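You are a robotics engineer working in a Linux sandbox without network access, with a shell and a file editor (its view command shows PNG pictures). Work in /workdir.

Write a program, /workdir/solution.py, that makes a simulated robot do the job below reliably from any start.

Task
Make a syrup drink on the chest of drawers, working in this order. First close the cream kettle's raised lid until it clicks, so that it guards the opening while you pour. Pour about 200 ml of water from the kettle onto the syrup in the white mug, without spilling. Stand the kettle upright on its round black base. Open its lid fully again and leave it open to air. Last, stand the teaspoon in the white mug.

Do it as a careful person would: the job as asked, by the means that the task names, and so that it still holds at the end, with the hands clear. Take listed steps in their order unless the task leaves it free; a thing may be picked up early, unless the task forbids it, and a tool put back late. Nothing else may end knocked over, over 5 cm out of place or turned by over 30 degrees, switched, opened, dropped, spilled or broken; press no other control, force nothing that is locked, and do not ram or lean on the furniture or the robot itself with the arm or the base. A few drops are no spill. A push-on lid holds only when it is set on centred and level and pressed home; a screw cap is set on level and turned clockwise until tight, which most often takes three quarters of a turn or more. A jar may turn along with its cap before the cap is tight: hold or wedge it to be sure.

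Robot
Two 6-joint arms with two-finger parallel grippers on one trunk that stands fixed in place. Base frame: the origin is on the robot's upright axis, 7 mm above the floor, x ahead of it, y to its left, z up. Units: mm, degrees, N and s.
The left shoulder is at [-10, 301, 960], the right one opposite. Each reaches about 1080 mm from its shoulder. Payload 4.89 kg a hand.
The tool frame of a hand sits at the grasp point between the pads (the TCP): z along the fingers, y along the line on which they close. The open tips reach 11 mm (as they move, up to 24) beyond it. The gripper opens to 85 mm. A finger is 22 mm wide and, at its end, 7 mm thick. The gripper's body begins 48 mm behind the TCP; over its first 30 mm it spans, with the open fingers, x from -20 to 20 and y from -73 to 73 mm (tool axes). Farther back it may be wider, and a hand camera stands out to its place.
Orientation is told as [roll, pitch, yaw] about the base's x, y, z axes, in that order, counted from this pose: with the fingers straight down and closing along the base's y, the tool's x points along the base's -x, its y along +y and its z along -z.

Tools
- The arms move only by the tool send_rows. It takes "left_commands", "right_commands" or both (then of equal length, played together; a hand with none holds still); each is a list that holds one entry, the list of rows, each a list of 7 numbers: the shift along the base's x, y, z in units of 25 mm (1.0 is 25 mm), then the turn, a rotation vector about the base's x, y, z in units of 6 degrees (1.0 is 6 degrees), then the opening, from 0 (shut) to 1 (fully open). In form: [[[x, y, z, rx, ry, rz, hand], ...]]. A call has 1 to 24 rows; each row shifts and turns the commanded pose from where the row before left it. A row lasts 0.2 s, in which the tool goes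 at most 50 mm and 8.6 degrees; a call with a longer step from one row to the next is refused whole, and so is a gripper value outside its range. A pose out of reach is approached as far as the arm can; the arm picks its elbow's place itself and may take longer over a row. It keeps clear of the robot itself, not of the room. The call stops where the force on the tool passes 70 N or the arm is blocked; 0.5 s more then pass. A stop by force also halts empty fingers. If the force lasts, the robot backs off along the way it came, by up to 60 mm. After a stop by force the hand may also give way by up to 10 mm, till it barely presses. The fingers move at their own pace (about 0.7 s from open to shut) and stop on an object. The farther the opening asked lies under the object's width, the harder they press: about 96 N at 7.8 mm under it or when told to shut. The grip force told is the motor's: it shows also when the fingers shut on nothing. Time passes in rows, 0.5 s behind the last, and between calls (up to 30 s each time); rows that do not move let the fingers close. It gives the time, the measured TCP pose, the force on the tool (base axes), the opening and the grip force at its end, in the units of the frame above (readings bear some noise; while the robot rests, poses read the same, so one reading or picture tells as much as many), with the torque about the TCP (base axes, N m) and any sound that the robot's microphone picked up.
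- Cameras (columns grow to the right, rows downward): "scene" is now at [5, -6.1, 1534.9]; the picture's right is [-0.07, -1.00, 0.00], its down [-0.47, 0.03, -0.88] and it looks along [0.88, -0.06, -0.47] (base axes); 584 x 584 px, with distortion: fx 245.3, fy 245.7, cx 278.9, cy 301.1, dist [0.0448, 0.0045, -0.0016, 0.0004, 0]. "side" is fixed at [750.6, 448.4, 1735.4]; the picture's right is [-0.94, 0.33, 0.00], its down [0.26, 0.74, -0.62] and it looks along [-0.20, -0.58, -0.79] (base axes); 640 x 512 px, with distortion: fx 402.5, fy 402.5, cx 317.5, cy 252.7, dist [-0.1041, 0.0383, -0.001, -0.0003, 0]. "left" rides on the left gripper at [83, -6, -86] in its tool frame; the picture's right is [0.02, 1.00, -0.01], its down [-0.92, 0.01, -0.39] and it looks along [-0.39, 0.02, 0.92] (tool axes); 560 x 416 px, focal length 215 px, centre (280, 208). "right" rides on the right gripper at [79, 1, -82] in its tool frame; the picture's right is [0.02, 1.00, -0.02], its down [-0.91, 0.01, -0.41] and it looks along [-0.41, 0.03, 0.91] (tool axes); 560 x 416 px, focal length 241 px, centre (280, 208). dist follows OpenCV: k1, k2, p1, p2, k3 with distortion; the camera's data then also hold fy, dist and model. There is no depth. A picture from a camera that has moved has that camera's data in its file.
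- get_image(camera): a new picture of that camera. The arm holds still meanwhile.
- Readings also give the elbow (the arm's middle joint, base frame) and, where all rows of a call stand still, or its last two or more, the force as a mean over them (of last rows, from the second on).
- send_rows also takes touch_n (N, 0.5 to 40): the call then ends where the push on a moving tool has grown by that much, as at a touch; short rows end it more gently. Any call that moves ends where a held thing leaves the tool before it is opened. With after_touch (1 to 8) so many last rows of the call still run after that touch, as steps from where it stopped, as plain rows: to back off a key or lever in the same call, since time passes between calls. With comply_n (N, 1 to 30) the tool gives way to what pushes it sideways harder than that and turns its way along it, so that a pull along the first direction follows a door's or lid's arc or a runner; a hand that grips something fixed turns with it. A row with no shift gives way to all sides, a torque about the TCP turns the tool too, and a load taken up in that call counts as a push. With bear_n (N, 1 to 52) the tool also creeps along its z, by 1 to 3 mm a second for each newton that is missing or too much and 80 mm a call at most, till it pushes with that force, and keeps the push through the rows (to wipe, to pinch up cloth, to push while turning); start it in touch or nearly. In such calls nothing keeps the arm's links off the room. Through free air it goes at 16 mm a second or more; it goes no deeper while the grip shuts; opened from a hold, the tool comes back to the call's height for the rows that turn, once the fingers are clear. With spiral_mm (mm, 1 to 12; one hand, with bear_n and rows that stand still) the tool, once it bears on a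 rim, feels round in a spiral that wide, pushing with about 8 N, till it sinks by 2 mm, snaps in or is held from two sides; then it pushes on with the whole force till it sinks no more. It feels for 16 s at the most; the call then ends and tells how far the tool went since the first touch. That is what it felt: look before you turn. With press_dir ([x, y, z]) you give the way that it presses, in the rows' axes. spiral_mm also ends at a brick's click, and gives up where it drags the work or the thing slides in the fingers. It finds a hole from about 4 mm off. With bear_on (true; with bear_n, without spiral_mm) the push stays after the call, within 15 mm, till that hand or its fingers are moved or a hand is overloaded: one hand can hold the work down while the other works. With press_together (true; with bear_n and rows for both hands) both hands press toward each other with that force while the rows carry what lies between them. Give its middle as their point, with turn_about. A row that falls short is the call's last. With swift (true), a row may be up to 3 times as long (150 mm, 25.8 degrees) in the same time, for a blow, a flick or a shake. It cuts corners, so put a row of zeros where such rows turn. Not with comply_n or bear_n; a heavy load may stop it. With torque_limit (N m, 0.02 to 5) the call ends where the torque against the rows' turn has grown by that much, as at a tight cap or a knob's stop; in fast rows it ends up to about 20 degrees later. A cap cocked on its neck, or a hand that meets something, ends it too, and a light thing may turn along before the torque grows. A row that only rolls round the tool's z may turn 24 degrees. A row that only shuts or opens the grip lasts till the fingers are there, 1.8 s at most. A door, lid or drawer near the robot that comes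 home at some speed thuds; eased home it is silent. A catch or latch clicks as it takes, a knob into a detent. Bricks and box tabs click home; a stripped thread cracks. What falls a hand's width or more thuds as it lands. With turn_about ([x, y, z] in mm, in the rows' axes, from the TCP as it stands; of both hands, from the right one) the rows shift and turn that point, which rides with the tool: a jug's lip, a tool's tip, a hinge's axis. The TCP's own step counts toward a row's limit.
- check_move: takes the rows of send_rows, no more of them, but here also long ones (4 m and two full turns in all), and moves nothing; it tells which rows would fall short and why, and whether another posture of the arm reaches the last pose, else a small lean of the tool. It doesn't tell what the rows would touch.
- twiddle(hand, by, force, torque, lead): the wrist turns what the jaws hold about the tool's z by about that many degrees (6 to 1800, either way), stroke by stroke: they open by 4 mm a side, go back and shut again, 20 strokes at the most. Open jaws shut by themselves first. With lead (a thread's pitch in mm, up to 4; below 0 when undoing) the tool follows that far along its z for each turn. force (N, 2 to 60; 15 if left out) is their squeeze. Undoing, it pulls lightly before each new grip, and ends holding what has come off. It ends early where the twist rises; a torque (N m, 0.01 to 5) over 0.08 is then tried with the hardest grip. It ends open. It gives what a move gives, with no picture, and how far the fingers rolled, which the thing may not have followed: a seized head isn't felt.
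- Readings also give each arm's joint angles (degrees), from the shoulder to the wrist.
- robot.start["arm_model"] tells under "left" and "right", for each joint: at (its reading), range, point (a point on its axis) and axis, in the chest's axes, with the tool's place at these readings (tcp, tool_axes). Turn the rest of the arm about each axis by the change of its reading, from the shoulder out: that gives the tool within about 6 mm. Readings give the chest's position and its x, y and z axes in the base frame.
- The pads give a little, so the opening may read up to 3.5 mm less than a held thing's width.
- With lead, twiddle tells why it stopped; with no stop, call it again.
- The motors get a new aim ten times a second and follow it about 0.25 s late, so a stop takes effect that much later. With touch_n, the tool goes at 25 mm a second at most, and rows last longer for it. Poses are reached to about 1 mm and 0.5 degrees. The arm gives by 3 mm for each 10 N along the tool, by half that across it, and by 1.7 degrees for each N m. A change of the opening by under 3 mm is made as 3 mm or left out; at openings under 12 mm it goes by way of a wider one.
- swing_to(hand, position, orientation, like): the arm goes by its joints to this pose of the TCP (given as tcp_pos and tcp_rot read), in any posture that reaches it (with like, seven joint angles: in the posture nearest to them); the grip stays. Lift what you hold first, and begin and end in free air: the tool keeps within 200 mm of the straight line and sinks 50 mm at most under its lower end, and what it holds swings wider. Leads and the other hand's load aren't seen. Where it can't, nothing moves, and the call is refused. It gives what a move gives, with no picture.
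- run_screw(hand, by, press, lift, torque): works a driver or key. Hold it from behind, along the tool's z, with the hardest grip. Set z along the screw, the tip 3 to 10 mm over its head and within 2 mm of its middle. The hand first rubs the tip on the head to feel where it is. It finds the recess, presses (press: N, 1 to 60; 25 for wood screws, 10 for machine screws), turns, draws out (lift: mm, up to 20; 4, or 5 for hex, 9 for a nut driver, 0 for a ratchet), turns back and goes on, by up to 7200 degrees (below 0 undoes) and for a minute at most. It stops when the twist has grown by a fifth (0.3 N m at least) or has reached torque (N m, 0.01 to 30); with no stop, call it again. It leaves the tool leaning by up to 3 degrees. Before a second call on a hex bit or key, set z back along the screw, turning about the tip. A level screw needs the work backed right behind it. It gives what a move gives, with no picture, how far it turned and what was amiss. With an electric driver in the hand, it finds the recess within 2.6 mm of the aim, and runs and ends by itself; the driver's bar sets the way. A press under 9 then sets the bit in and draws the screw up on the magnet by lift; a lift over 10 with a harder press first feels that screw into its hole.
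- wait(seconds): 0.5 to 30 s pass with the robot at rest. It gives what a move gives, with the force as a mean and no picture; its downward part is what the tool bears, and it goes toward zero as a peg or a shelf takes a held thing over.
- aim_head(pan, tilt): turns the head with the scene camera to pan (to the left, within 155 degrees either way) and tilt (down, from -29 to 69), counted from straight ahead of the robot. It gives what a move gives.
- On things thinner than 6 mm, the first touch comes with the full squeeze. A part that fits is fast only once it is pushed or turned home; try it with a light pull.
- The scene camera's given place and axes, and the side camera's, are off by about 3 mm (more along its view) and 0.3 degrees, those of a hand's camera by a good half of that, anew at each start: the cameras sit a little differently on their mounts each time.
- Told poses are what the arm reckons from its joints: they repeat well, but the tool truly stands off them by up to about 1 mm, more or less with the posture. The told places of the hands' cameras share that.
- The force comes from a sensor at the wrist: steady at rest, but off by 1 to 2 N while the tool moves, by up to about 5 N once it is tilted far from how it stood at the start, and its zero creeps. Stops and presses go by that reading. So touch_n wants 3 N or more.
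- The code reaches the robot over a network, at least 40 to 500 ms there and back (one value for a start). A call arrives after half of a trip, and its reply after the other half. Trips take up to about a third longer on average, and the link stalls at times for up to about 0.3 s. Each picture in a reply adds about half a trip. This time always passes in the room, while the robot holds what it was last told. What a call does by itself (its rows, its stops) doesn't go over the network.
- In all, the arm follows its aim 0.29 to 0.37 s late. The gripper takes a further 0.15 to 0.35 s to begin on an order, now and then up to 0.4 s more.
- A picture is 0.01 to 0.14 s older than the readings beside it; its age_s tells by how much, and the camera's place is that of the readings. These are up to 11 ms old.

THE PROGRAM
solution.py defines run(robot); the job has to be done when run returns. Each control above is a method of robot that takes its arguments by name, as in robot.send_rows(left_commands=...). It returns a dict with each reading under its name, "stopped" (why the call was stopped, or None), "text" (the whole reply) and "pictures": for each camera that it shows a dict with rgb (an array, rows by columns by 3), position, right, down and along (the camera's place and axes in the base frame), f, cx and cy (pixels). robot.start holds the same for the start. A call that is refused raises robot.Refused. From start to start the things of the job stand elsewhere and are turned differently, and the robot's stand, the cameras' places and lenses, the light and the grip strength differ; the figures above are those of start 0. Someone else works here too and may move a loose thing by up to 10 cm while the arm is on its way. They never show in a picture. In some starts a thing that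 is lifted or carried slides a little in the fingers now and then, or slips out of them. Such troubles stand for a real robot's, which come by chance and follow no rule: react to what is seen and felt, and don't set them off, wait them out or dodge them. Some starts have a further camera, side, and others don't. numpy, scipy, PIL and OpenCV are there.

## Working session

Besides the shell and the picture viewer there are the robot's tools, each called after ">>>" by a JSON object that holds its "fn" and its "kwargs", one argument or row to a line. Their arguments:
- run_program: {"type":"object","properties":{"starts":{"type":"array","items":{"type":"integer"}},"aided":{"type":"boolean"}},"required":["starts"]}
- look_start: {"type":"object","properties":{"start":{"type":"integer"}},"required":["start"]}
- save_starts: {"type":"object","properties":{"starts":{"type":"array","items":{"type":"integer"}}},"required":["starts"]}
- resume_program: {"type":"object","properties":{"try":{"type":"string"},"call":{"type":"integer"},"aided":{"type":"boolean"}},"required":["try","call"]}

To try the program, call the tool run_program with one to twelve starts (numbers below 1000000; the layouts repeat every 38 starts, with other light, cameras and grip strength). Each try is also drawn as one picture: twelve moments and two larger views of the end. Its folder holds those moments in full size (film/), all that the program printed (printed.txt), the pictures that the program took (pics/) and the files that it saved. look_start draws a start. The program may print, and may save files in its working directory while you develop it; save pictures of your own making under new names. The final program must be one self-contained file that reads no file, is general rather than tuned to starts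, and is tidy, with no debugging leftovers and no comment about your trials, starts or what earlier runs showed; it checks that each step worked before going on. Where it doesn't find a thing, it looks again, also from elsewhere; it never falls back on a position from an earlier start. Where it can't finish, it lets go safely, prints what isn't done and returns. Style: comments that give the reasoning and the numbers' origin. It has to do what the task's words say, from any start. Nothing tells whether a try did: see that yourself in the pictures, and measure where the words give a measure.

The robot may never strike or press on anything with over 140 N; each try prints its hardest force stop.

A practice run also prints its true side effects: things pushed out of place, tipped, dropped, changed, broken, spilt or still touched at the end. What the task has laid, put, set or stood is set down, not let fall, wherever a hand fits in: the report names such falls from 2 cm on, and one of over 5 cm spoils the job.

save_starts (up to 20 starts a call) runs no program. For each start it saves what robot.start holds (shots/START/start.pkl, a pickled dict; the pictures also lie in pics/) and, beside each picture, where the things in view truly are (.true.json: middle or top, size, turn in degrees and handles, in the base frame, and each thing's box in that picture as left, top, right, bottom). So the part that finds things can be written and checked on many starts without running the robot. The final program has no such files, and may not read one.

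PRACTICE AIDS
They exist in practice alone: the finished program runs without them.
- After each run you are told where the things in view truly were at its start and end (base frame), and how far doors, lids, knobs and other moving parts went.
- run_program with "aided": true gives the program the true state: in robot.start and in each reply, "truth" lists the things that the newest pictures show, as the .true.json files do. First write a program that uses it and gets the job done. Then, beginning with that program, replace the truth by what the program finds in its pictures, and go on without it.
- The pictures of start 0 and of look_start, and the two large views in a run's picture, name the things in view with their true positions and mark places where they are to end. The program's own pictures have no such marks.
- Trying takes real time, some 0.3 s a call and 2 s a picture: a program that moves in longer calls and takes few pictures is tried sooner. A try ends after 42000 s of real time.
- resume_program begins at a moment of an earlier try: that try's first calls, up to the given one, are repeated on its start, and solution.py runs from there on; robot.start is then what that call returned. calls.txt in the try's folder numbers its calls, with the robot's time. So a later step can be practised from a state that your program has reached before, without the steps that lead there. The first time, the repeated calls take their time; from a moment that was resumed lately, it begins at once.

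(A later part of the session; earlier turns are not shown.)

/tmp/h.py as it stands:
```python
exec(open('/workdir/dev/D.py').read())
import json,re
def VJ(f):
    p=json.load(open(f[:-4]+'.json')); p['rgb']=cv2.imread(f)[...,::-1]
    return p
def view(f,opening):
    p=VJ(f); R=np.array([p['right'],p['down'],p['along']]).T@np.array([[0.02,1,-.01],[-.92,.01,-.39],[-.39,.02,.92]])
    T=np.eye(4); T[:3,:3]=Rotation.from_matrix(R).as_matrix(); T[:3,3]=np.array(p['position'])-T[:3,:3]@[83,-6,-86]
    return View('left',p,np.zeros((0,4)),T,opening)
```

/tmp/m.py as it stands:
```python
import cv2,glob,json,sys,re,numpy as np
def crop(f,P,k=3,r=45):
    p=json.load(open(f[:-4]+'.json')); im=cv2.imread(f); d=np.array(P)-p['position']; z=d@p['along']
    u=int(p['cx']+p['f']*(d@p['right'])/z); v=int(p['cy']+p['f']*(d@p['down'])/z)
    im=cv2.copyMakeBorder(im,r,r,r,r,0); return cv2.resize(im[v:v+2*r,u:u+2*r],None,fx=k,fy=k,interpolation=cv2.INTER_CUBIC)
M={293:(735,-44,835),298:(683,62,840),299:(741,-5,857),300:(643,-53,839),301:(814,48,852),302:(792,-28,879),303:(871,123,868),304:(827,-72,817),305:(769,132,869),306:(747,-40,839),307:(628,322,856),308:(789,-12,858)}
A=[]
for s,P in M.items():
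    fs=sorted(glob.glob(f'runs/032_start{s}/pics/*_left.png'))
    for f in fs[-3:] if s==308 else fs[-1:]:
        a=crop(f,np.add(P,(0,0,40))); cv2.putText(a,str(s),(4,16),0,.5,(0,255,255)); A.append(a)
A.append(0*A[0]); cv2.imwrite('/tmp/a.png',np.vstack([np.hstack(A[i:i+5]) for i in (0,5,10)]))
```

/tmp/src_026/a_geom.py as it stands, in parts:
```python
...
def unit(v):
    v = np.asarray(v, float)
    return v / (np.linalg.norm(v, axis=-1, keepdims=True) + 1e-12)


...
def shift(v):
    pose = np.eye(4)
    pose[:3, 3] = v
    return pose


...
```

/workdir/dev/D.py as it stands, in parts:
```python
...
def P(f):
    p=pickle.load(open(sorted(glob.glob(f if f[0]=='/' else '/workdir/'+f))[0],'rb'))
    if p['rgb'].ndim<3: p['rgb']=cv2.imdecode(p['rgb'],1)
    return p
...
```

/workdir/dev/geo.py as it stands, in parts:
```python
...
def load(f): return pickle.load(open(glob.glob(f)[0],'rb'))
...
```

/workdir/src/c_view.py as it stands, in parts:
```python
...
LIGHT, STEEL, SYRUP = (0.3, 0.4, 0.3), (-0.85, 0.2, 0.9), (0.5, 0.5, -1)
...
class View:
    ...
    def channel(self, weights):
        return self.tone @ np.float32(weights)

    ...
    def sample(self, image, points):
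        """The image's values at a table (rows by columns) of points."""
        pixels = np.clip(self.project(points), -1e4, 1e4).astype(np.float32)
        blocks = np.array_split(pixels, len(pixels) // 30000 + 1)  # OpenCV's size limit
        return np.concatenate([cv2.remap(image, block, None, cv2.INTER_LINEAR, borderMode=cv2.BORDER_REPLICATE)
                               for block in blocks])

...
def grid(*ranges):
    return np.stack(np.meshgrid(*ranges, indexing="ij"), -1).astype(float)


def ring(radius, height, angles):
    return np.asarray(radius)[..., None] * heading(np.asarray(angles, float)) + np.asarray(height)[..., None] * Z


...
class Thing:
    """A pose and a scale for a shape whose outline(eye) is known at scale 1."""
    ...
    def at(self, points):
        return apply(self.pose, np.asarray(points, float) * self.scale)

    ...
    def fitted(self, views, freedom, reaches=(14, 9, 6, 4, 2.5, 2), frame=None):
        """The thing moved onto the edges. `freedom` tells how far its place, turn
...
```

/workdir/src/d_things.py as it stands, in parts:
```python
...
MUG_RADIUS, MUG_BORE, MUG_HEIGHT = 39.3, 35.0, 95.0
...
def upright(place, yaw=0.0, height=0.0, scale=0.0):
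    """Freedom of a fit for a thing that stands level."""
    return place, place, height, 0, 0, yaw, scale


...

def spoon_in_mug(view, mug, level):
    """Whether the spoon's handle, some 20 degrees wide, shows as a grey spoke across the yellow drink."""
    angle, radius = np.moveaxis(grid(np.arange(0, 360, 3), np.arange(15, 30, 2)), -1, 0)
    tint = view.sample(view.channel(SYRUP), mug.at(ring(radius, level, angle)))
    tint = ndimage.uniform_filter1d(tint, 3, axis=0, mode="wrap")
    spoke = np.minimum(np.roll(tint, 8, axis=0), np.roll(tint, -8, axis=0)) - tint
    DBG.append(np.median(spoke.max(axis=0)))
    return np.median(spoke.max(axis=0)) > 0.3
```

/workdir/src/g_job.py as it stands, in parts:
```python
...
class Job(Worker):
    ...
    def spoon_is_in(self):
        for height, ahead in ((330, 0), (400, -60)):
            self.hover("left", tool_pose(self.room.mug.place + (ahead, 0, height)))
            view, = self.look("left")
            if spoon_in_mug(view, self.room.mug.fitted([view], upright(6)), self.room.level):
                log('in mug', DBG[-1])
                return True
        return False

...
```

View /tmp/a.png

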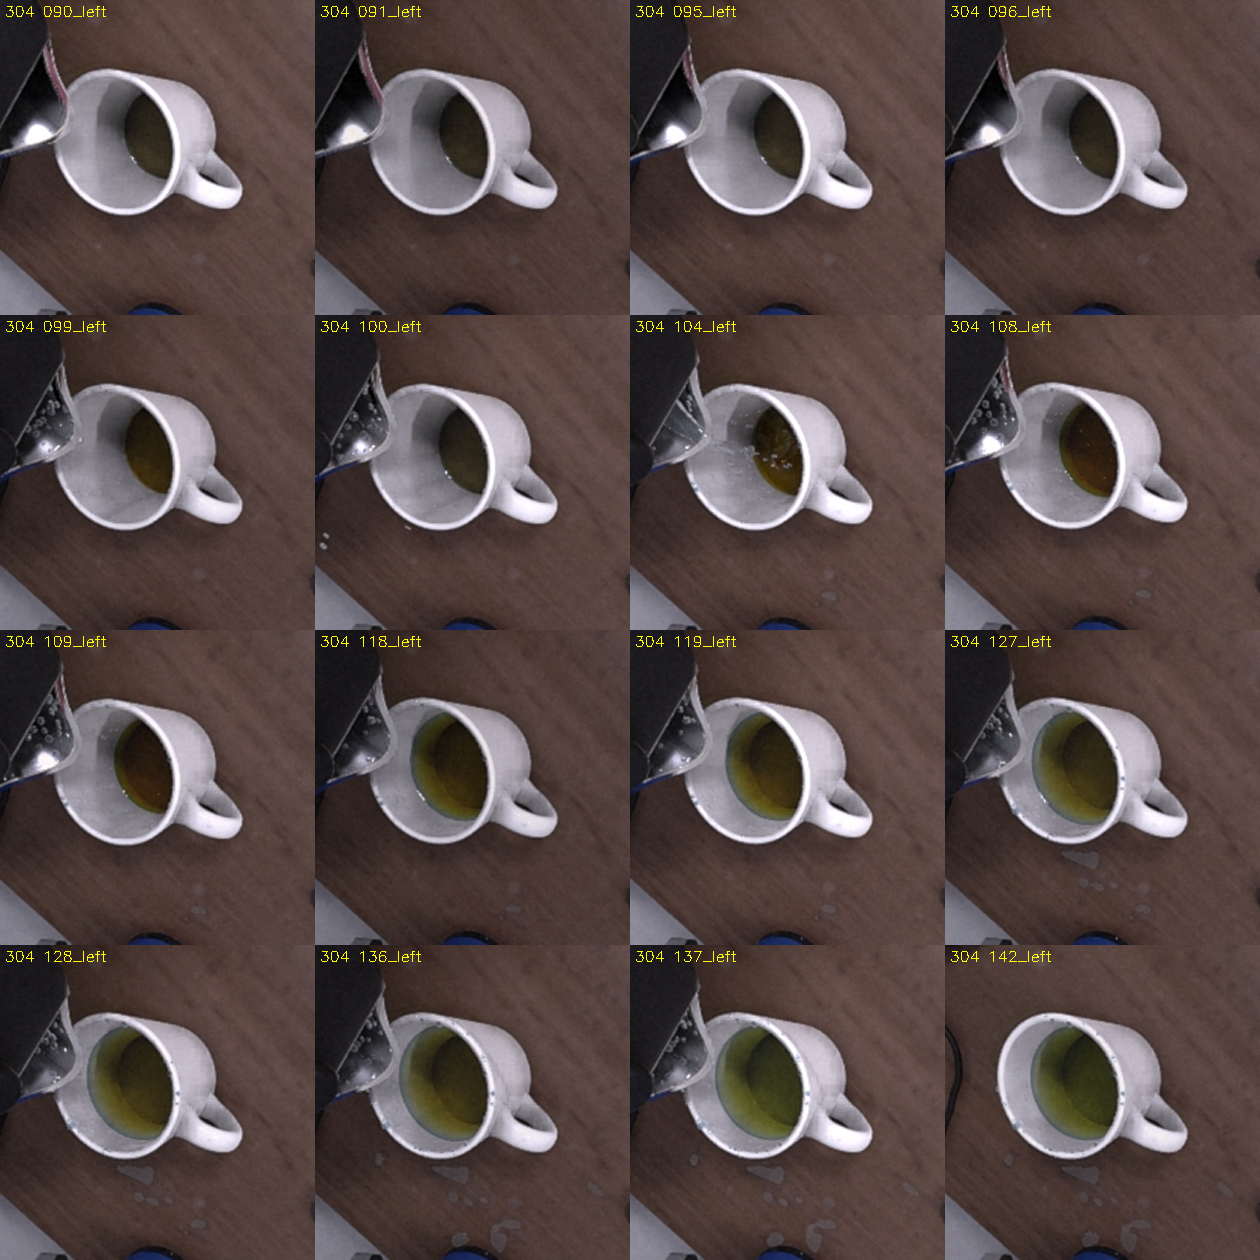

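```bash
cd /workdir && cat > /tmp/t4.py <<'E'
exec(open('/tmp/h.py').read())
M={293:(735,-44,835,337),298:(683,62,840,337),299:(741,-5,857,349),300:(643,-53,839,343),301:(814,48,852,343),302:(792,-28,879,352),303:(871,123,868,350),304:(827,-72,817,334),305:(769,132,869,348),306:(747,-40,839,337),307:(628,322,856,343),308:(789,-12,858,350)}
def score(view,mug,level,roll,radii):
    angle, radius = np.moveaxis(grid(np.arange(0, 360, 3), radii), -1, 0)
    tint = view.sample(view.channel(SYRUP), mug.at(ring(radius, level, angle)))
    tint = ndimage.uniform_filter1d(tint, 3, axis=0, mode="wrap")
    spoke = np.minimum(np.roll(tint, roll, axis=0), np.roll(tint, -roll, axis=0)) - tint
    return np.median(spoke.max(axis=0))
OPT=[(8,np.arange(15,30,2)),(11,np.arange(15,30,2))]
for s,m in M.items():
    sc=m[3]/343; fs=sorted(glob.glob(f'runs/032_start{s}/pics/*_left.png'))
    ps=[tuple(json.load(open(f[:-4]+'.json'))['position']) for f in fs]
    near=[i for i,p in enumerate(ps) if np.linalg.norm(np.subtract(p,m[:3]))<390]
    best=max(near,key=lambda i:(sum(np.linalg.norm(np.subtract(ps[j],ps[i]))<2 for j in near),i))
    out=[]
    for f in [fs[best]]+(fs[-3:] if s==308 else fs[-1:]):
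        v=view(f,85); mug=Thing(mug_outline,shift(np.array(m[:3])-MUG_HEIGHT*sc/2*Z),sc).fitted([v],upright(6))
        out.append([round(float(score(v,mug,63,*o)),2) for o in OPT])
    print(s,'neg',out[0],'pos',out[1:])
E
python3 /tmp/t4.py; grep -h "in mug" runs/026*/log.txt runs/030*/log.txt | awk '{print $NF}' | sort -n | tr '\n' ' '
```

```text
293 neg [0.13, 0.16] pos [[0.43, 0.39]]
298 neg [0.12, 0.16] pos [[0.64, 0.62]]
299 neg [0.12, 0.17] pos [[0.47, 0.51]]
300 neg [0.18, 0.21] pos [[0.44, 0.47]]
301 neg [0.13, 0.16] pos [[0.3, 0.29]]
302 neg [0.15, 0.2] pos [[0.29, 0.28]]
303 neg [0.1, 0.08] pos [[0.44, 0.41]]
304 neg [0.11, 0.15] pos [[0.4, 0.4]]
305 neg [0.1, 0.12] pos [[0.63, 0.66]]
306 neg [0.12, 0.12] pos [[0.81, 0.8]]
307 neg [0.15, 0.19] pos [[0.34, 0.47]]
308 neg [0.11, 0.15] pos [[0.19, 0.33], [0.18, 0.3], [0.23, 0.37]]
0.3681464 0.37389305 0.38499075 0.41926217 0.46429777 0.47035718 0.52691215 0.53589 0.602816 0.62720984 0.6760656 0.67667603 0.67780167 0.7307946 0.73755246 0.7509569 0.7719337 0.8011426 0.81893414 0.83901477 0.8547725 0.902727 0.911131 0.9143468 
```

```bash
cd /workdir && grep -n "MUG_HEIGHT\b.*=\|SPOON_HALF.*=\|SYRUP.*=\|^STEEL\|^LIGHT" solution.py | head; grep -n "def spoon_point" -A22 solution.py; ls runs/030_start280 | head -5; ls runs/030_start280 | tail -8; python3 - <<'E'
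exec(open('/tmp/h.py').read())
f=sorted(glob.glob('/workdir/runs/030_start280/*left*.pkl'))
print(len(f),f[-3:])
if f: print(P(f[-1])['truth'])
E
grep -n -i "scale" runs/030_start280/log.txt | head -3; head -8 runs/030_start280/log.txt; cat dev/aid.py
```

```text
270:LIGHT, STEEL, SYRUP = (0.3, 0.4, 0.3), (-0.85, 0.2, 0.9), (0.5, 0.5, -1)
469:MUG_RADIUS, MUG_BORE, MUG_HEIGHT = 39.3, 35.0, 95.0
470:SPOON_HALF = 70.0
774:    tint = np.sum(share * view.sample(view.channel(SYRUP), wall), axis=1)
532:def spoon_point(along, across=0.0):
533-    """A point of the lying spoon; its handle rises from the top to the neck."""
534-    height = np.interp(along, (-70, 14, 28, 70), (2, 13, 11, 8))
535-    return np.stack(np.broadcast_arrays(along, across, height), -1)
536-
537-
538-def spoon_outline(_eye):
539-    along, angles = np.linspace(-64, 16, 11), np.linspace(-135, 135, 15)
540-    bowl = heading(angles) * (22.5, 14.3, 0)
541-    parts = [edge(spoon_point(along, side * np.interp(along, (-60, 16), (5, 2.7))), -side * Y) for side in (-1, 1)]
542-    return np.vstack(parts + [edge(spoon_point(47.5 + bowl[:, 0], bowl[:, 1]), -heading(angles)),
543-                              edge(spoon_point(-SPOON_HALF, np.array([-2.0, 2.0])), X)])
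544-
545-
546-# ---------------------------------------------------------------------------
547-# Finding things. Each search gives None where nothing fits well enough.
548-# ---------------------------------------------------------------------------
549-
550-def upright(place, yaw=0.0, height=0.0, scale=0.0):
551-    """Freedom of a fit for a thing that stands level."""
552-    return place, place, height, 0, 0, yaw, scale
553-
554-
calls.txt
film
film.png
log.txt
p004_left_surve.pkl
p286_scene_stand.pkl
p288_right_stand.pkl
p289_left_stand.pkl
p290_scene_stand.pkl
p296_left_stand.pkl
pics
printed.txt
solution.py
66 ['/workdir/runs/030_start280/p285_left_stand.pkl', '/workdir/runs/030_start280/p289_left_stand.pkl', '/workdir/runs/030_start280/p296_left_stand.pkl']
{}
== survey
  #1 2.6 l [420.3, 380.0, 1279.8] F [-0.2, -0.9, -0.3] g 85.0 0
  #2 4.2 r [400.0, -379.9, 1279.4] F [-0.2, -0.3, 0.1] g 85.0 0
  #7 12.0 l [717.6, 126.0, 1183.6] F [0.0, -0.2, -0.4] g 85.0 0
  #9 15.6 r [717.9, -133.4, 1184.1] F [-0.8, -0.5, 0.4] g 85.0 0
  #11 18.1 r [647.8, -204.1, 1089.2] F [-0.8, -0.3, 0.1] g 85.0 0
  #13 21.6 l [679.4, 298.3, 1189.3] F [-0.3, -0.6, 1.0] g 85.0 0
  #15 23.8 l [685.2, 107.9, 1189.4] F [0.3, 0.1, 0.9] g 85.0 0
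import pickle
np.set_printoptions(precision=1,suppress=True,linewidth=200)
def log(*a):
    with open('log.txt','a') as f: print(*a,file=f)
TRUTH={}
class Spy:
    """dev wrapper: logs calls, saves pictures with truth"""
    def __init__(s,r):
        s.r=r; s.start=r.start; s.Refused=r.Refused; s.n=0; s.last=r.start; s.note(r.start); s.tag=''; s.quiet=False
    def note(s,r):
        for t in r.get('truth') or []: TRUTH[t['name']]=t
    def __getattr__(s,name):
        def call(**k):
            r=getattr(s.r,name)(**k); s.n+=1; s.note(r)
            if name=='get_image':
                p=dict(r['pictures'][k['camera']]); p['truth']=dict(TRUTH); p['read']={a:v for a,v in s.last.items() if a not in('pictures','truth','text')}; p['cam']=k['camera']; p['t']=r.get('t')
                p['rgb']=cv2.imencode('.png',p['rgb'])[1]
                pickle.dump(p,open(f'p{s.n:03d}_{k["camera"]}_{s.tag}.pkl','wb'))
            else:
                s.last=r
                ex=[l[:90] for l in r['text'].split('\n') if not l.startswith(('t:','left_','right_','chest','head','left joints','right joints','stops so'))]
                for h in HANDS:
                    if not s.quiet and (h+'_commands' in k or (name=='wait' and h=='right')):
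                        log(f'  #{s.n}',r['t'],h[0],r[h+'_tcp_pos'],'F',r.get(h+'_mean force',r[h+'_force']),'g',r[h+'_finger_gap'],round(r[h+'_gripper_force']),*ex)
            return r
        return call
def true_kettle(T):
    s=T['kettle']['size'][0]/219; y=T['kettle']['yaw']+180
    o=np.array(T['kettle']['centre'])+32*s*heading(y); o[2]=T['kettle']['foot_top_z'][0]
    return shift(o)@turn(Z*y),s
def true_mug(T):
    m=T['mug']; c=np.array(m['centre'])-(m['size'][0]-m['size'][1])/2*heading(m['yaw']); c[2]=m['foot_top_z'][1]; return c
```

```bash
cd /workdir && grep -n "def hover" -A14 solution.py; cat > /tmp/t5.py <<'E'
exec(open('/tmp/h.py').read())
D=[]
for r in sorted(glob.glob('runs/026*')+glob.glob('runs/03[012]*')):
    if r.endswith('031_start293'): continue
    fs=sorted(glob.glob(f'{r}/pics/*_left.png'))
    ps=np.array([json.load(open(f[:-4]+'.json'))['position'] for f in fs])
    v=view(fs[-1],85); guess=v.tool[:3,3]-330*Z
    near=[i for i,p in enumerate(ps) if np.linalg.norm(p-guess)<450]
    best=max(near,key=lambda i:(sum(np.linalg.norm(ps[j]-ps[i])<2 for j in near),i)); w=view(fs[best],85)
    fits=[Thing(mug_outline,shift(guess+o),1.0).fitted([v,w],upright(20,0,20,3)).fitted([v,w],upright(10,0,10,3)) for o in grid((-15,0,15,30,60),(-10,10),(0,-35,-70,30)).reshape(-1,3)]
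    m=max(fits,key=lambda t:t.match); print(r[5:],round(m.match,2),round(m.scale,3),m.place-guess)
    if m.match>.6: D.append((r[5:],m.pose,m.scale,fs[best],fs[-3:] if r.endswith('308') else fs[-1:]))
pickle.dump(D,open('/tmp/inmug.pkl','wb'))
E
python3 /tmp/t5.py | awk '{printf "%s; ", $0}'
```

```text
1022:    def hover(self, hand, pose):
1023-        """Takes a hand to a place to look from. If that is too far, it looks from further back."""
1024-        for _ in range(12):
1025-            if joints_for(hand, shift(10 * X) @ pose) is None:
1026-                pose = shift(-10 * X) @ turn(-3 * Y, pose[:3, 3]) @ pose
1027-        self.travel(hand, pose, None if len(self.load[hand]) else FULL_OPENING)
1028-
1029-    def overlook(self, ahead=-130, left=100):
1030-        """Takes the left hand 400 mm over a place on the top: above the raised lid, the tallest thing."""
1031-        self.hover("left", self.room.top @ tool_pose((ahead, left, 400), 0, 88))
1032-
1033-    def find_kettle(self):
1034-        """The kettle and the views that show it: first from afar, then from above."""
1035-        for closer, pan in ((0, 0), (80, -20), (-60, 20)):
1036-            for hand in HANDS:
026_start237 0.91 1.011 [ 9.9 -6.9 -4.7]; 026_start248 0.94 1.012 [-3.9 -3.9 -0.5]; 026_start266 0.9 0.977 [41.9  4.   1. ]; 026_start267 0.95 1.026 [-15.5 -15.6 -14.1]; 026_start268 0.95 0.995 [ -1.8  -1.8 -12.6]; 026_start269 0.94 0.966 [-4.7  1.9  9.6]; 026_start270 0.96 1.017 [14.9 -4.7 -2.2]; 026_start271 0.91 1.014 [18.4  0.5 -4.1]; 026_start272 0.96 1.038 [  6.2   5.6 -13.3]; 026_start273 0.92 0.963 [ 7.  -3.4  8.5]; 026_start274 0.95 1.089 [ 35.3  -1.1 -34.5]; 026_start286 0.92 0.998 [-8.9 -0.7 -6.2]; 030_start237 0.89 1.011 [11.  -8.6 -4.9]; 030_start266 0.91 0.968 [39.2  5.7  3.6]; 030_start275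 0.89 0.997 [ 11.8  -4.9 -11.3]; 030_start276 0.91 1.033 [-5.5  0.8  7.7]; 030_start277 0.95 1.001 [-13.   -6.9  -3.3]; 030_start278 0.95 1.013 [ -4.7  -2.3 -19.9]; 030_start279 0.92 1.003 [-0.6 -1.1 -4.9]; 030_start280 0.94 0.97 [-0.2  4.8  6.1]; 030_start281 0.91 1.021 [ 15.  -12.7  -7.9]; 030_start282 0.91 0.989 [-6.3 -2.9 -8.3]; 030_start283 0.96 0.982 [ -0.3   5.3 -14.2]; 030_start284 0.95 1.015 [ -9.5 -12.4   1.4]; 031_start285 0.91 0.977 [-1.4  1.5 11.4]; 031_start287 0.96 0.999 [-4.  -3.2  2.8]; 031_start288 0.96 1.023 [9.3 5.4 1.6]; 031_start289 0.95 0.984 [ 0.5 -3.9  3.2]; 031_start290 0.95 1.08 [ 34.8  -4.9 -20.7]; 031_start291 0.95 1.002 [-6.   3.9 -1.4]; 031_start292 0.93 0.982 [33.4  3.2  6.7]; 031_start294 0.95 1.022 [-1.4  3.9 -1.6]; 031_start295 0.89 1.002 [-10.   -5.6  -2.9]; 031_start296 0.95 1.035 [  2.1 -15.5  -5.9]; 031_start297 0.89 0.993 [  8.5 -11.   -1.1]; 032_start293 0.93 0.969 [ 5.8 -3.1  5.9]; 032_start298 0.95 1.005 [  7.  -15.3  -5.8]; 032_start299 0.94 1.032 [ 2.1  4.8 -6.7]; 032_start300 0.95 0.993 [2.6 4.2 9.6]; 032_start301 0.96 0.953 [ 2.5 -8.1 10.9]; 032_start302 0.95 1.012 [20.5 -0.9 -7. ]; 032_start303 0.92 1.021 [ 28.6  -8.  -15.3]; 032_start304 0.9 0.972 [44.  -6.7 -6.8]; 032_start305 0.95 1.03 [-9.7 -0.2 -5.1]; 032_start306 0.95 0.976 [-4.1  6.5 -1.5]; 032_start307 0.94 1.007 [-10.6   1.6  -6.6]; 032_start308 0.94 1.019 [10.  -7.6 -2.1]; 
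```

```bash
cd /workdir && cat > /tmp/t6.py <<'E'
exec(open('/tmp/h.py').read())
D=pickle.load(open('/tmp/inmug.pkl','rb'))
def old(view,mug,roll=8):
    angle, radius = np.moveaxis(grid(np.arange(0, 360, 3), np.arange(15,30,2)), -1, 0)
    tint = view.sample(view.channel(SYRUP), mug.at(ring(radius, 63, angle)))
    tint = ndimage.uniform_filter1d(tint, 3, axis=0, mode="wrap")
    return np.median((np.minimum(np.roll(tint, roll, axis=0), np.roll(tint, -roll, axis=0)) - tint).max(axis=0))
def new(view,mug,lo=.6,hi=1.25,w=7,kind=0):
    angle, skew = grid(np.arange(0,360,3), np.arange(-40,41,10)).reshape(-1,2).T
    foot, rim = ring(MUG_BORE-3, 8, angle+180+skew), ring(MUG_BORE, MUG_HEIGHT, angle)
    line = foot[:,None] + np.linspace(lo,hi,14)[:,None]*(rim-foot)[:,None]
    line = mug.at(line)
    across = w*unit(np.cross(line[:,-1]-line[:,0], line[:,0]-view.eye))[:,None]
    m,l,r = (view.sample(view.tone, line+s*across) for s in (0,-1,1))
    n=lambda a:np.linalg.norm(a,axis=-1)
    if kind==0: ridge=np.minimum(n(m-l),n(m-r))-n(l-r)
    if kind==1: ridge=np.minimum((l-m)@SYRUP,(r-m)@SYRUP)
    if kind==2: ridge=(n(m-l)+n(m-r)-n(l-r))/2
    return np.median(ridge,axis=1).max()
VS=[]
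for name,pose,scale,neg,pos in D:
    for i,f in enumerate([neg]+pos):
        v=view(f,85); VS.append((name,i>0,v,Thing(mug_outline,pose,scale).fitted([v],upright(6))))
    fs=sorted(glob.glob(f'runs/{name}/pics/*_left.png')); m=Thing(mug_outline,pose,scale)
    for f in [f for f in fs if f>neg][:-5]:
        v=view(f,85); d=v.eye-m.place
        if 350<d[2]<520 and np.linalg.norm(d[:2])<190:
            t=m.fitted([v],upright(10))
            if t.match>.8: VS.append((name,False,v,t)); break
print(sum(not p for _,p,_,_ in VS))
def show(label,fn):
    sc=np.array([fn(v,m) for _,_,v,m in VS],float); p=np.array([x[1] for x in VS])
    print(label,'neg',np.sort(sc[~p])[-4:].round(2).tolist(),'pos',np.sort(sc[p])[:6].round(2).tolist(),np.median(sc[p]).round(2))
show('old',old); show('old11',lambda v,m:old(v,m,11))
for a in [(.6,1.25,7,0),(.6,1.25,7,2),(.55,.9,7,0),(.55,.9,7,2),(.55,.8,7,1),(.5,1.25,8,2),(.6,.8,7,1)]: show(a,lambda v,m:new(v,m,*a))
E
python3 /tmp/t6.py
```

```text
76
old neg [0.15, 0.15, 0.16, 0.16] pos [0.25, 0.29, 0.35, 0.36, 0.37, 0.39] 0.63
old11 neg [0.19, 0.2, 0.21, 0.23] pos [0.35, 0.37, 0.38, 0.41, 0.42, 0.44] 0.68
(0.6, 1.25, 7, 0) neg [0.03, 0.03, 0.04, 0.05] pos [0.25, 0.34, 0.39, 0.48, 0.48, 0.49] 0.75
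(0.6, 1.25, 7, 2) neg [0.28, 0.29, 0.3, 0.33] pos [0.43, 0.56, 0.58, 0.67, 0.69, 0.72] 0.97
(0.55, 0.9, 7, 0) neg [0.05, 0.06, 0.07, 0.09] pos [0.6, 0.68, 0.7, 0.79, 0.8, 0.86] 1.15
(0.55, 0.9, 7, 2) neg [0.29, 0.3, 0.35, 0.4] pos [0.86, 0.9, 0.97, 0.99, 0.99, 1.01] 1.29
(0.55, 0.8, 7, 1) neg [0.11, 0.11, 0.12, 0.15] pos [0.34, 0.34, 0.36, 0.37, 0.37, 0.39] 0.58
(0.5, 1.25, 8, 2) neg [0.29, 0.31, 0.32, 0.41] pos [0.52, 0.59, 0.81, 0.81, 0.84, 0.86] 1.17
(0.6, 0.8, 7, 1) neg [0.13, 0.13, 0.13, 0.16] pos [0.34, 0.36, 0.37, 0.37, 0.38, 0.39] 0.61
```

```bash
cd /workdir && python3 - <<'E'
p='src/d_things.py'; s=open(p).read()
i=s.index('def spoon_in_mug'); print(s[i:])
s=s[:i]+'''def spoon_in_mug(view, mug):
    """Whether the spoon leans from the mug's floor to its rim. Above the drink, in the upper
    half of that way, its handle is a narrow stripe whose two sides look alike."""
    angle, skew = grid(np.arange(0, 360, 3), np.arange(-40, 41, 10)).reshape(-1, 2).T
    foot, rim = mug.at(ring(MUG_BORE - 3, 8, angle + 180 + skew)), mug.at(ring(MUG_BORE, MUG_HEIGHT, angle))
    lines = foot[:, None] + np.linspace(0.55, 0.9, 14)[:, None] * (rim - foot)[:, None]
    across = unit(np.cross(rim - foot, foot - view.eye))[:, None]
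    middle, left, right = (view.sample(view.tone, lines + offset * across) for offset in (0, -7, 7))
    to_left, to_right, unlike = np.linalg.norm([middle - left, middle - right, left - right], axis=-1)
    DBG.append(np.median(np.minimum(to_left, to_right) - unlike, axis=1).max())
    return np.median(np.minimum(to_left, to_right) - unlike, axis=1).max() > 0.3


'''
open(p,'w').write(s)
p='src/g_job.py'; s=open(p).read()
s=s.replace("upright(6)), self.room.level):","upright(6))):"); open(p,'w').write(s)
E
cat > /tmp/t7.py <<'E'
exec(open('/tmp/t6.py').read().split("show('old'")[0])
show('new',lambda v,m:(spoon_in_mug(v,m),DBG[-1])[1])
rng=np.random.default_rng(0)
show('off',lambda v,m:(spoon_in_mug(v,Thing(mug_outline,shift(rng.normal(0,2.5,3))@m.pose,m.scale*rng.normal(1,.02))),DBG[-1])[1])
E
python3 /tmp/t7.py; python3 dev/final.py && python3 /tmp/lint.py; grep -n "\.level\b" solution.py; cp solution.py /tmp/final_3.py
```

```text
def spoon_in_mug(view, mug, level):
    """Whether the spoon's handle, some 20 degrees wide, shows as a grey spoke across the yellow drink."""
    angle, radius = np.moveaxis(grid(np.arange(0, 360, 3), np.arange(15, 30, 2)), -1, 0)
    tint = view.sample(view.channel(SYRUP), mug.at(ring(radius, level, angle)))
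    tint = ndimage.uniform_filter1d(tint, 3, axis=0, mode="wrap")
    spoke = np.minimum(np.roll(tint, 8, axis=0), np.roll(tint, -8, axis=0)) - tint
    DBG.append(np.median(spoke.max(axis=0)))
    return np.median(spoke.max(axis=0)) > 0.3



76
new neg [0.05, 0.06, 0.07, 0.09] pos [0.6, 0.68, 0.7, 0.79, 0.8, 0.86] 1.15
off neg [0.07, 0.09, 0.12, 0.13] pos [0.49, 0.64, 0.71, 0.75, 0.86, 0.86] 1.11
1764 lines, longest 120
spoon_outline unused {'_eye'}
816:        self.level = 0.0  # of the drink in the mug
845:            posts += [(self.mug.place, MUG_RADIUS, MUG_BORE, MUG_HEIGHT), (self.mug.place, MUG_BORE, SOLID, self.level),
1466:                self.room.level = level
1524:                if level is not None and level < self.room.level + 2:
```

>>> {"fn": "run_program", "kwargs": {
  "starts": [309,310,311,312,313,314,315,316,317,318,319,320]
}}

```text
start 309: the program ran to its end; ended at 269 s after 220 calls; force stops 0; side effects: none; picture: runs/033_start309/film.png
truly, at the start (base frame, mm): kettle lid middle [693.0, -347.0, 1096.0], turned to 82.0 degrees (shut 0.0, open 82.0); kettle middle [694.0, -325.0, 935.0], turned -96.0 degrees; mug middle [699.0, -89.0, 868.0], turned 132.0 degrees; kettle base middle [698.0, -293.0, 831.0], turned -96.0 degrees; teaspoon middle [652.0, 243.0, 827.0], turned -108.0 degrees
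truly, at the end (base frame, mm): kettle lid middle [692.0, -344.0, 1096.0], turned to 81.9 degrees (shut 0.0, open 82.0); kettle middle [693.0, -322.0, 935.0], turned -94.0 degrees; mug middle [699.0, -89.0, 868.0], turned 132.0 degrees; kettle base middle [698.0, -293.0, 831.0], turned -96.0 degrees; teaspoon middle [725.0, -107.0, 887.0], turned 164.0 degrees
truly, parts that move: kettle lid turns from 0 (shut) to 82 (open) degrees: 82 at the start, -0 to 82 on the way, 81.9 at the end; kettle switch turns from 0 (shut) to 14 (open) degrees: 0 at the start, 0 to 0 on the way, 0 at the end; top chest drawer slides from 0 (shut) to 348 (open) mm: 0 at the start, 0 to 0 on the way, 0 at the end
Poured 203 ml.

start 310: the program ran to its end; ended at 261 s after 196 calls; force stops 0; side effects: none; picture: runs/033_start310/film.png
truly, at the start (base frame, mm): kettle lid middle [728.0, -212.0, 1073.0], turned to 82.0 degrees (shut 0.0, open 82.0); kettle middle [727.0, -190.0, 914.0], turned -89.0 degrees; mug middle [753.0, 114.0, 848.0], turned -104.0 degrees; kettle base middle [726.0, -159.0, 812.0], turned -89.0 degrees; teaspoon middle [588.0, 382.0, 808.0], turned -20.0 degrees
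truly, at the end (base frame, mm): kettle lid middle [727.0, -210.0, 1073.0], turned to 81.9 degrees (shut 0.0, open 82.0); kettle middle [726.0, -188.0, 914.0], turned -88.0 degrees; mug middle [753.0, 114.0, 848.0], turned -104.0 degrees; kettle base middle [726.0, -159.0, 812.0], turned -89.0 degrees; teaspoon middle [775.0, 137.0, 870.0], turned -165.0 degrees
truly, parts that move: kettle lid turns from 0 (shut) to 82 (open) degrees: 82 at the start, -0 to 82 on the way, 81.9 at the end; kettle switch turns from 0 (shut) to 14 (open) degrees: 0 at the start, 0 to 0 on the way, 0 at the end; top chest drawer slides from 0 (shut) to 343 (open) mm: 0 at the start, 0 to 0 on the way, 0 at the end
Poured 192 ml.

start 311: the program ran to its end; ended at 282 s after 208 calls; force stops 0; side effects: none; picture: runs/033_start311/film.png
truly, at the start (base frame, mm): kettle lid middle [788.0, -179.0, 1048.0], turned to 82.0 degrees (shut 0.0, open 82.0); kettle middle [787.0, -157.0, 893.0], turned -88.0 degrees; mug middle [795.0, 92.0, 827.0], turned 122.0 degrees; kettle base middle [786.0, -127.0, 792.0], turned -88.0 degrees; teaspoon middle [626.0, 375.0, 788.0], turned -54.0 degrees
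truly, at the end (base frame, mm): kettle lid middle [787.0, -176.0, 1048.0], turned to 81.9 degrees (shut 0.0, open 82.0); kettle middle [786.0, -155.0, 893.0], turned -87.0 degrees; mug middle [795.0, 92.0, 827.0], turned 122.0 degrees; kettle base middle [786.0, -127.0, 792.0], turned -88.0 degrees; teaspoon middle [813.0, 76.0, 844.0], turned 178.0 degrees
truly, parts that move: kettle lid turns from 0 (shut) to 82 (open) degrees: 82 at the start, -0 to 82 on the way, 81.9 at the end; kettle switch turns from 0 (shut) to 14 (open) degrees: 0 at the start, 0 to 0 on the way, 0 at the end; top chest drawer slides from 0 (shut) to 336 (open) mm: 0 at the start, 0 to 0 on the way, 0 at the end
Poured 200 ml.

start 312: the program ran to its end; ended at 404 s after 235 calls; force stops 0; side effects: none; picture: runs/033_start312/film.png
truly, at the start (base frame, mm): kettle lid middle [766.0, -264.0, 1089.0], turned to 82.0 degrees (shut 0.0, open 82.0); kettle middle [765.0, -241.0, 927.0], turned -88.0 degrees; mug middle [814.0, 1.0, 859.0], turned -6.0 degrees; kettle base middle [764.0, -209.0, 822.0], turned -88.0 degrees; teaspoon middle [641.0, 361.0, 818.0], turned 0.0 degrees
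truly, at the end (base frame, mm): kettle lid middle [770.0, -263.0, 1089.0], turned to 81.9 degrees (shut 0.0, open 82.0); kettle middle [768.0, -241.0, 927.0], turned -86.0 degrees; mug middle [814.0, 1.0, 859.0], turned -6.0 degrees; kettle base middle [764.0, -209.0, 822.0], turned -88.0 degrees; teaspoon middle [802.0, 9.0, 876.0], turned -149.0 degrees
truly, parts that move: kettle lid turns from 0 (shut) to 82 (open) degrees: 82 at the start, 0 to 82 on the way, 81.9 at the end; kettle switch turns from 0 (shut) to 14 (open) degrees: 0 at the start, 0 to 0 on the way, 0 at the end; top chest drawer slides from 0 (shut) to 351 (open) mm: 0 at the start, 0 to 0 on the way, 0 at the end
Poured 199 ml.

start 313: the program ran to its end; ended at 286 s after 217 calls; force stops 0; side effects: none; picture: runs/033_start313/film.png
truly, at the start (base frame, mm): kettle lid middle [793.0, -151.0, 1082.0], turned to 82.0 degrees (shut 0.0, open 82.0); kettle middle [791.0, -129.0, 924.0], turned -85.0 degrees; mug middle [813.0, 117.0, 857.0], turned 131.0 degrees; kettle base middle [789.0, -98.0, 821.0], turned -85.0 degrees; teaspoon middle [797.0, 318.0, 817.0], turned 63.0 degrees
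truly, at the end (base frame, mm): kettle lid middle [794.0, -148.0, 1082.0], turned to 81.9 degrees (shut 0.0, open 82.0); kettle middle [792.0, -126.0, 924.0], turned -85.0 degrees; mug middle [813.0, 117.0, 857.0], turned 131.0 degrees; kettle base middle [789.0, -98.0, 821.0], turned -85.0 degrees; teaspoon middle [832.0, 109.0, 874.0], turned -151.0 degrees
truly, parts that move: kettle lid turns from 0 (shut) to 82 (open) degrees: 82 at the start, -0 to 82 on the way, 81.9 at the end; kettle switch turns from 0 (shut) to 14 (open) degrees: 0 at the start, 0 to 0 on the way, 0 at the end; top chest drawer slides from 0 (shut) to 343 (open) mm: 0 at the start, 0 to 0 on the way, 0 at the end; second chest drawer slides from 0 (shut) to 343 (open) mm: 0 at the start, 0 to 0 on the way, 0 at the end
Poured 192 ml.
Trouble: the left arm was stopped: stopped in row 4 (left hand): the held thing left the tool; the commanded pose is now the measured one.

start 314: the program ran to its end; ended at 290 s after 201 calls; force stops 0; side effects: none; picture: runs/033_start314/film.png
truly, at the start (base frame, mm): kettle lid middle [746.0, -225.0, 1110.0], turned to 82.0 degrees (shut 0.0, open 82.0); kettle middle [745.0, -202.0, 947.0], turned -87.0 degrees; mug middle [672.0, 7.0, 879.0], turned 123.0 degrees; kettle base middle [743.0, -170.0, 842.0], turned -87.0 degrees; teaspoon middle [695.0, 384.0, 838.0], turned 0.0 degrees; kettle switch middle [647.0, -231.0, 869.0], turned to 0.0 degrees (shut 0.0, open 14.0)
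truly, at the end (base frame, mm): kettle lid middle [746.0, -225.0, 1110.0], turned to 81.9 degrees (shut 0.0, open 82.0); kettle middle [745.0, -203.0, 947.0], turned -87.0 degrees; mug middle [672.0, 7.0, 879.0], turned 123.0 degrees; kettle base middle [743.0, -170.0, 842.0], turned -87.0 degrees; teaspoon middle [690.0, -10.0, 896.0], turned 180.0 degrees
truly, parts that move: kettle lid turns from 0 (shut) to 82 (open) degrees: 82 at the start, -0 to 82 on the way, 81.9 at the end; kettle switch turns from 0 (shut) to 14 (open) degrees: 0 at the start, 0 to 0 on the way, 0 at the end; top chest drawer slides from 0 (shut) to 352 (open) mm: 0 at the start, 0 to 0 on the way, 0 at the end; second chest drawer slides from 0 (shut) to 352 (open) mm: 0 at the start, 0 to 0 on the way, 0 at the end
Poured 198 ml.

start 315: the program ran to its end; ended at 334 s after 248 calls; force stops 0; side effects: none; picture: runs/033_start315/film.png
truly, at the start (base frame, mm): kettle lid middle [798.0, -199.0, 1089.0], turned to 82.0 degrees (shut 0.0, open 82.0); kettle middle [795.0, -177.0, 928.0], turned -85.0 degrees; mug middle [778.0, 199.0, 861.0], turned -88.0 degrees; kettle base middle [792.0, -145.0, 824.0], turned -85.0 degrees; teaspoon middle [763.0, 352.0, 820.0], turned 173.0 degrees
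truly, at the end (base frame, mm): kettle lid middle [795.0, -198.0, 1089.0], turned to 82.0 degrees (shut 0.0, open 82.0); kettle middle [792.0, -176.0, 928.0], turned -84.0 degrees; mug middle [778.0, 199.0, 861.0], turned -88.0 degrees; kettle base middle [792.0, -145.0, 824.0], turned -85.0 degrees; teaspoon middle [773.0, 209.0, 878.0], turned 62.0 degrees
truly, parts that move: kettle lid turns from 0 (shut) to 82 (open) degrees: 82 at the start, -0 to 82 on the way, 82 at the end; kettle switch turns from 0 (shut) to 14 (open) degrees: 0 at the start, 0 to 0 on the way, 0 at the end; top chest drawer slides from 0 (shut) to 348 (open) mm: 0 at the start, 0 to 0 on the way, 0 at the end; second chest drawer slides from 0 (shut) to 348 (open) mm: 0 at the start, 0 to 0 on the way, 0 at the end
Poured 197 ml.
Trouble: the fingers missed the spoon.

start 316: the program ran to its end; ended at 367 s after 239 calls; force stops 0; side effects: none; picture: runs/033_start316/film.png
truly, at the start (base frame, mm): kettle lid middle [767.0, -195.0, 1056.0], turned to 82.0 degrees (shut 0.0, open 82.0); kettle middle [766.0, -173.0, 901.0], turned -88.0 degrees; mug middle [779.0, 40.0, 836.0], turned 14.0 degrees; kettle base middle [764.0, -143.0, 800.0], turned -88.0 degrees; teaspoon middle [784.0, 294.0, 796.0], turned 104.0 degrees
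truly, at the end (base frame, mm): kettle lid middle [767.0, -195.0, 1056.0], turned to 81.8 degrees (shut 0.0, open 82.0); kettle middle [765.0, -174.0, 901.0], turned -87.0 degrees; mug middle [779.0, 40.0, 836.0], turned 14.0 degrees; kettle base middle [764.0, -143.0, 800.0], turned -88.0 degrees; teaspoon middle [766.0, 29.0, 852.0], turned 118.0 degrees
truly, parts that move: kettle lid turns from 0 (shut) to 82 (open) degrees: 82 at the start, -0 to 82 on the way, 81.8 at the end; kettle switch turns from 0 (shut) to 14 (open) degrees: 0 at the start, 0 to 0 on the way, 0 at the end; top chest drawer slides from 0 (shut) to 336 (open) mm: 0 at the start, 0 to 0 on the way, 0 at the end; second chest drawer slides from 0 (shut) to 336 (open) mm: 0 at the start, 0 to 0 on the way, 0 at the end
Poured 197 ml.

start 317: the program ran to its end; ended at 334 s after 245 calls; force stops 0; side effects: none; picture: runs/033_start317/film.png
truly, at the start (base frame, mm): kettle lid middle [721.0, -333.0, 1072.0], turned to 82.0 degrees (shut 0.0, open 82.0); kettle middle [722.0, -311.0, 914.0], turned -94.0 degrees; mug middle [695.0, -99.0, 847.0], turned -127.0 degrees; kettle base middle [724.0, -280.0, 811.0], turned -94.0 degrees; teaspoon middle [756.0, 160.0, 807.0], turned 102.0 degrees; lid middle [880.0, -408.0, 1010.0], turned -58.0 degrees; kettle switch middle [624.0, -329.0, 838.0], turned to 0.0 degrees (shut 0.0, open 14.0)
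truly, at the end (base frame, mm): kettle lid middle [719.0, -332.0, 1072.0], turned to 81.8 degrees (shut 0.0, open 82.0); kettle middle [719.0, -311.0, 914.0], turned -92.0 degrees; mug middle [695.0, -99.0, 847.0], turned -127.0 degrees; kettle base middle [723.0, -280.0, 811.0], turned -94.0 degrees; teaspoon middle [714.0, -85.0, 864.0], turned 180.0 degrees
truly, parts that move: kettle lid turns from 0 (shut) to 82 (open) degrees: 82 at the start, 0 to 82 on the way, 81.8 at the end; kettle switch turns from 0 (shut) to 14 (open) degrees: 0 at the start, 0 to 0 on the way, 0 at the end; top chest drawer slides from 0 (shut) to 343 (open) mm: 0 at the start, 0 to 0 on the way, 0 at the end; second chest drawer slides from 0 (shut) to 343 (open) mm: 0 at the start, 0 to 0 on the way, 0 at the end
Poured 192 ml.

start 318: the program ran to its end; ended at 354 s after 245 calls; force stops 0; side effects: none; picture: runs/033_start318/film.png
truly, at the start (base frame, mm): kettle lid middle [792.0, -190.0, 1055.0], turned to 82.0 degrees (shut 0.0, open 82.0); kettle middle [791.0, -169.0, 901.0], turned -88.0 degrees; mug middle [743.0, 47.0, 836.0], turned -23.0 degrees; kettle base middle [789.0, -138.0, 800.0], turned -88.0 degrees; teaspoon middle [787.0, 323.0, 796.0], turned -121.0 degrees
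truly, at the end (base frame, mm): kettle lid middle [790.0, -186.0, 1056.0], turned to 82.0 degrees (shut 0.0, open 82.0); kettle middle [788.0, -165.0, 901.0], turned -87.0 degrees; mug middle [743.0, 47.0, 836.0], turned -23.0 degrees; kettle base middle [789.0, -138.0, 800.0], turned -88.0 degrees; teaspoon middle [734.0, 59.0, 852.0], turned -150.0 degrees
truly, parts that move: kettle lid turns from 0 (shut) to 82 (open) degrees: 82 at the start, -0 to 82 on the way, 82 at the end; kettle switch turns from 0 (shut) to 14 (open) degrees: 0 at the start, 0 to 0 on the way, 0 at the end; top chest drawer slides from 0 (shut) to 336 (open) mm: 0 at the start, 0 to 0 on the way, 0 at the end; second chest drawer slides from 0 (shut) to 336 (open) mm: 0 at the start, 0 to 0 on the way, 0 at the end
Poured 201 ml.

start 319: the program ran to its end; ended at 340 s after 220 calls; force stops 0; side effects: none; picture: runs/033_start319/film.png
truly, at the start (base frame, mm): kettle lid middle [759.0, -300.0, 1070.0], turned to 82.0 degrees (shut 0.0, open 82.0); kettle middle [759.0, -278.0, 912.0], turned -92.0 degrees; mug middle [737.0, -22.0, 845.0], turned 148.0 degrees; kettle base middle [760.0, -247.0, 809.0], turned -92.0 degrees; teaspoon middle [648.0, 291.0, 805.0], turned 5.0 degrees
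truly, at the end (base frame, mm): kettle lid middle [759.0, -298.0, 1070.0], turned to 82.0 degrees (shut 0.0, open 82.0); kettle middle [759.0, -276.0, 912.0], turned -91.0 degrees; mug middle [737.0, -22.0, 845.0], turned 148.0 degrees; kettle base middle [760.0, -247.0, 809.0], turned -92.0 degrees; teaspoon middle [760.0, -29.0, 862.0], turned -165.0 degrees
truly, parts that move: kettle lid turns from 0 (shut) to 82 (open) degrees: 82 at the start, -0 to 82 on the way, 82 at the end; kettle switch turns from 0 (shut) to 14 (open) degrees: 0 at the start, 0 to 0 on the way, 0 at the end; top chest drawer slides from 0 (shut) to 343 (open) mm: 0 at the start, 0 to 0 on the way, 0 at the end
Poured 205 ml.

start 320: the program ran to its end; ended at 366 s after 213 calls; force stops 0; side effects: none; picture: runs/033_start320/film.png
truly, at the start (base frame, mm): kettle lid middle [772.0, -182.0, 1043.0], turned to 82.0 degrees (shut 0.0, open 82.0); kettle middle [771.0, -161.0, 888.0], turned -89.0 degrees; mug middle [715.0, 42.0, 823.0], turned 175.0 degrees; kettle base middle [770.0, -130.0, 787.0], turned -89.0 degrees; teaspoon middle [734.0, 362.0, 783.0], turned 72.0 degrees
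truly, at the end (base frame, mm): kettle lid middle [770.0, -183.0, 1043.0], turned to 81.8 degrees (shut 0.0, open 82.0); kettle middle [769.0, -162.0, 888.0], turned -88.0 degrees; mug middle [715.0, 42.0, 823.0], turned 175.0 degrees; kettle base middle [770.0, -130.0, 787.0], turned -89.0 degrees; teaspoon middle [741.0, 38.0, 839.0], turned 164.0 degrees
truly, parts that move: kettle lid turns from 0 (shut) to 82 (open) degrees: 82 at the start, 0 to 82 on the way, 81.8 at the end; kettle switch turns from 0 (shut) to 14 (open) degrees: 0 at the start, 0 to 0 on the way, 0 at the end; top chest drawer slides from 0 (shut) to 336 (open) mm: 0 at the start, 0 to 0 on the way, 0 at the end; second chest drawer slides from 0 (shut) to 336 (open) mm: 0 at the start, 0 to 0 on the way, 0 at the end
Poured 194 ml.
```

```bash
cd /workdir && cat > /tmp/m4.py <<'E'
exec(open('/tmp/m.py').read().split('M={')[0])
M={309:(699,-89,868),310:(753,114,848),311:(795,92,827),312:(814,1,859),313:(813,117,857),314:(672,7,879),315:(778,199,861),316:(779,40,836),317:(695,-99,847),318:(743,47,836),319:(737,-22,845),320:(715,42,823)}
A=[]
for s,P in M.items():
    f=sorted(glob.glob(f'runs/033_start{s}/pics/*_left.png'))[-1]
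    a=crop(f,np.add(P,(0,0,40)),3,55); cv2.putText(a,str(s),(4,16),0,.5,(0,255,255)); A.append(a)
cv2.imwrite('/tmp/a.png',np.vstack([np.hstack(A[i:i+4]) for i in (0,4,8)]))
R=[]
for s in (313,315):
    A=[]
    for f in sorted(glob.glob(f'runs/033_start{s}/pics/*_left.png'))[-11:-3]:
        a=cv2.resize(cv2.imread(f),(392,291)); cv2.putText(a,f'{s} {f[-12:-9]}',(4,16),0,.5,(0,255,255)); A.append(a)
    R+=[np.hstack(A[:4]),np.hstack(A[4:])]
cv2.imwrite('/tmp/b.png',np.vstack(R))
E
python3 /tmp/m4.py
```

```text
(no output)
```

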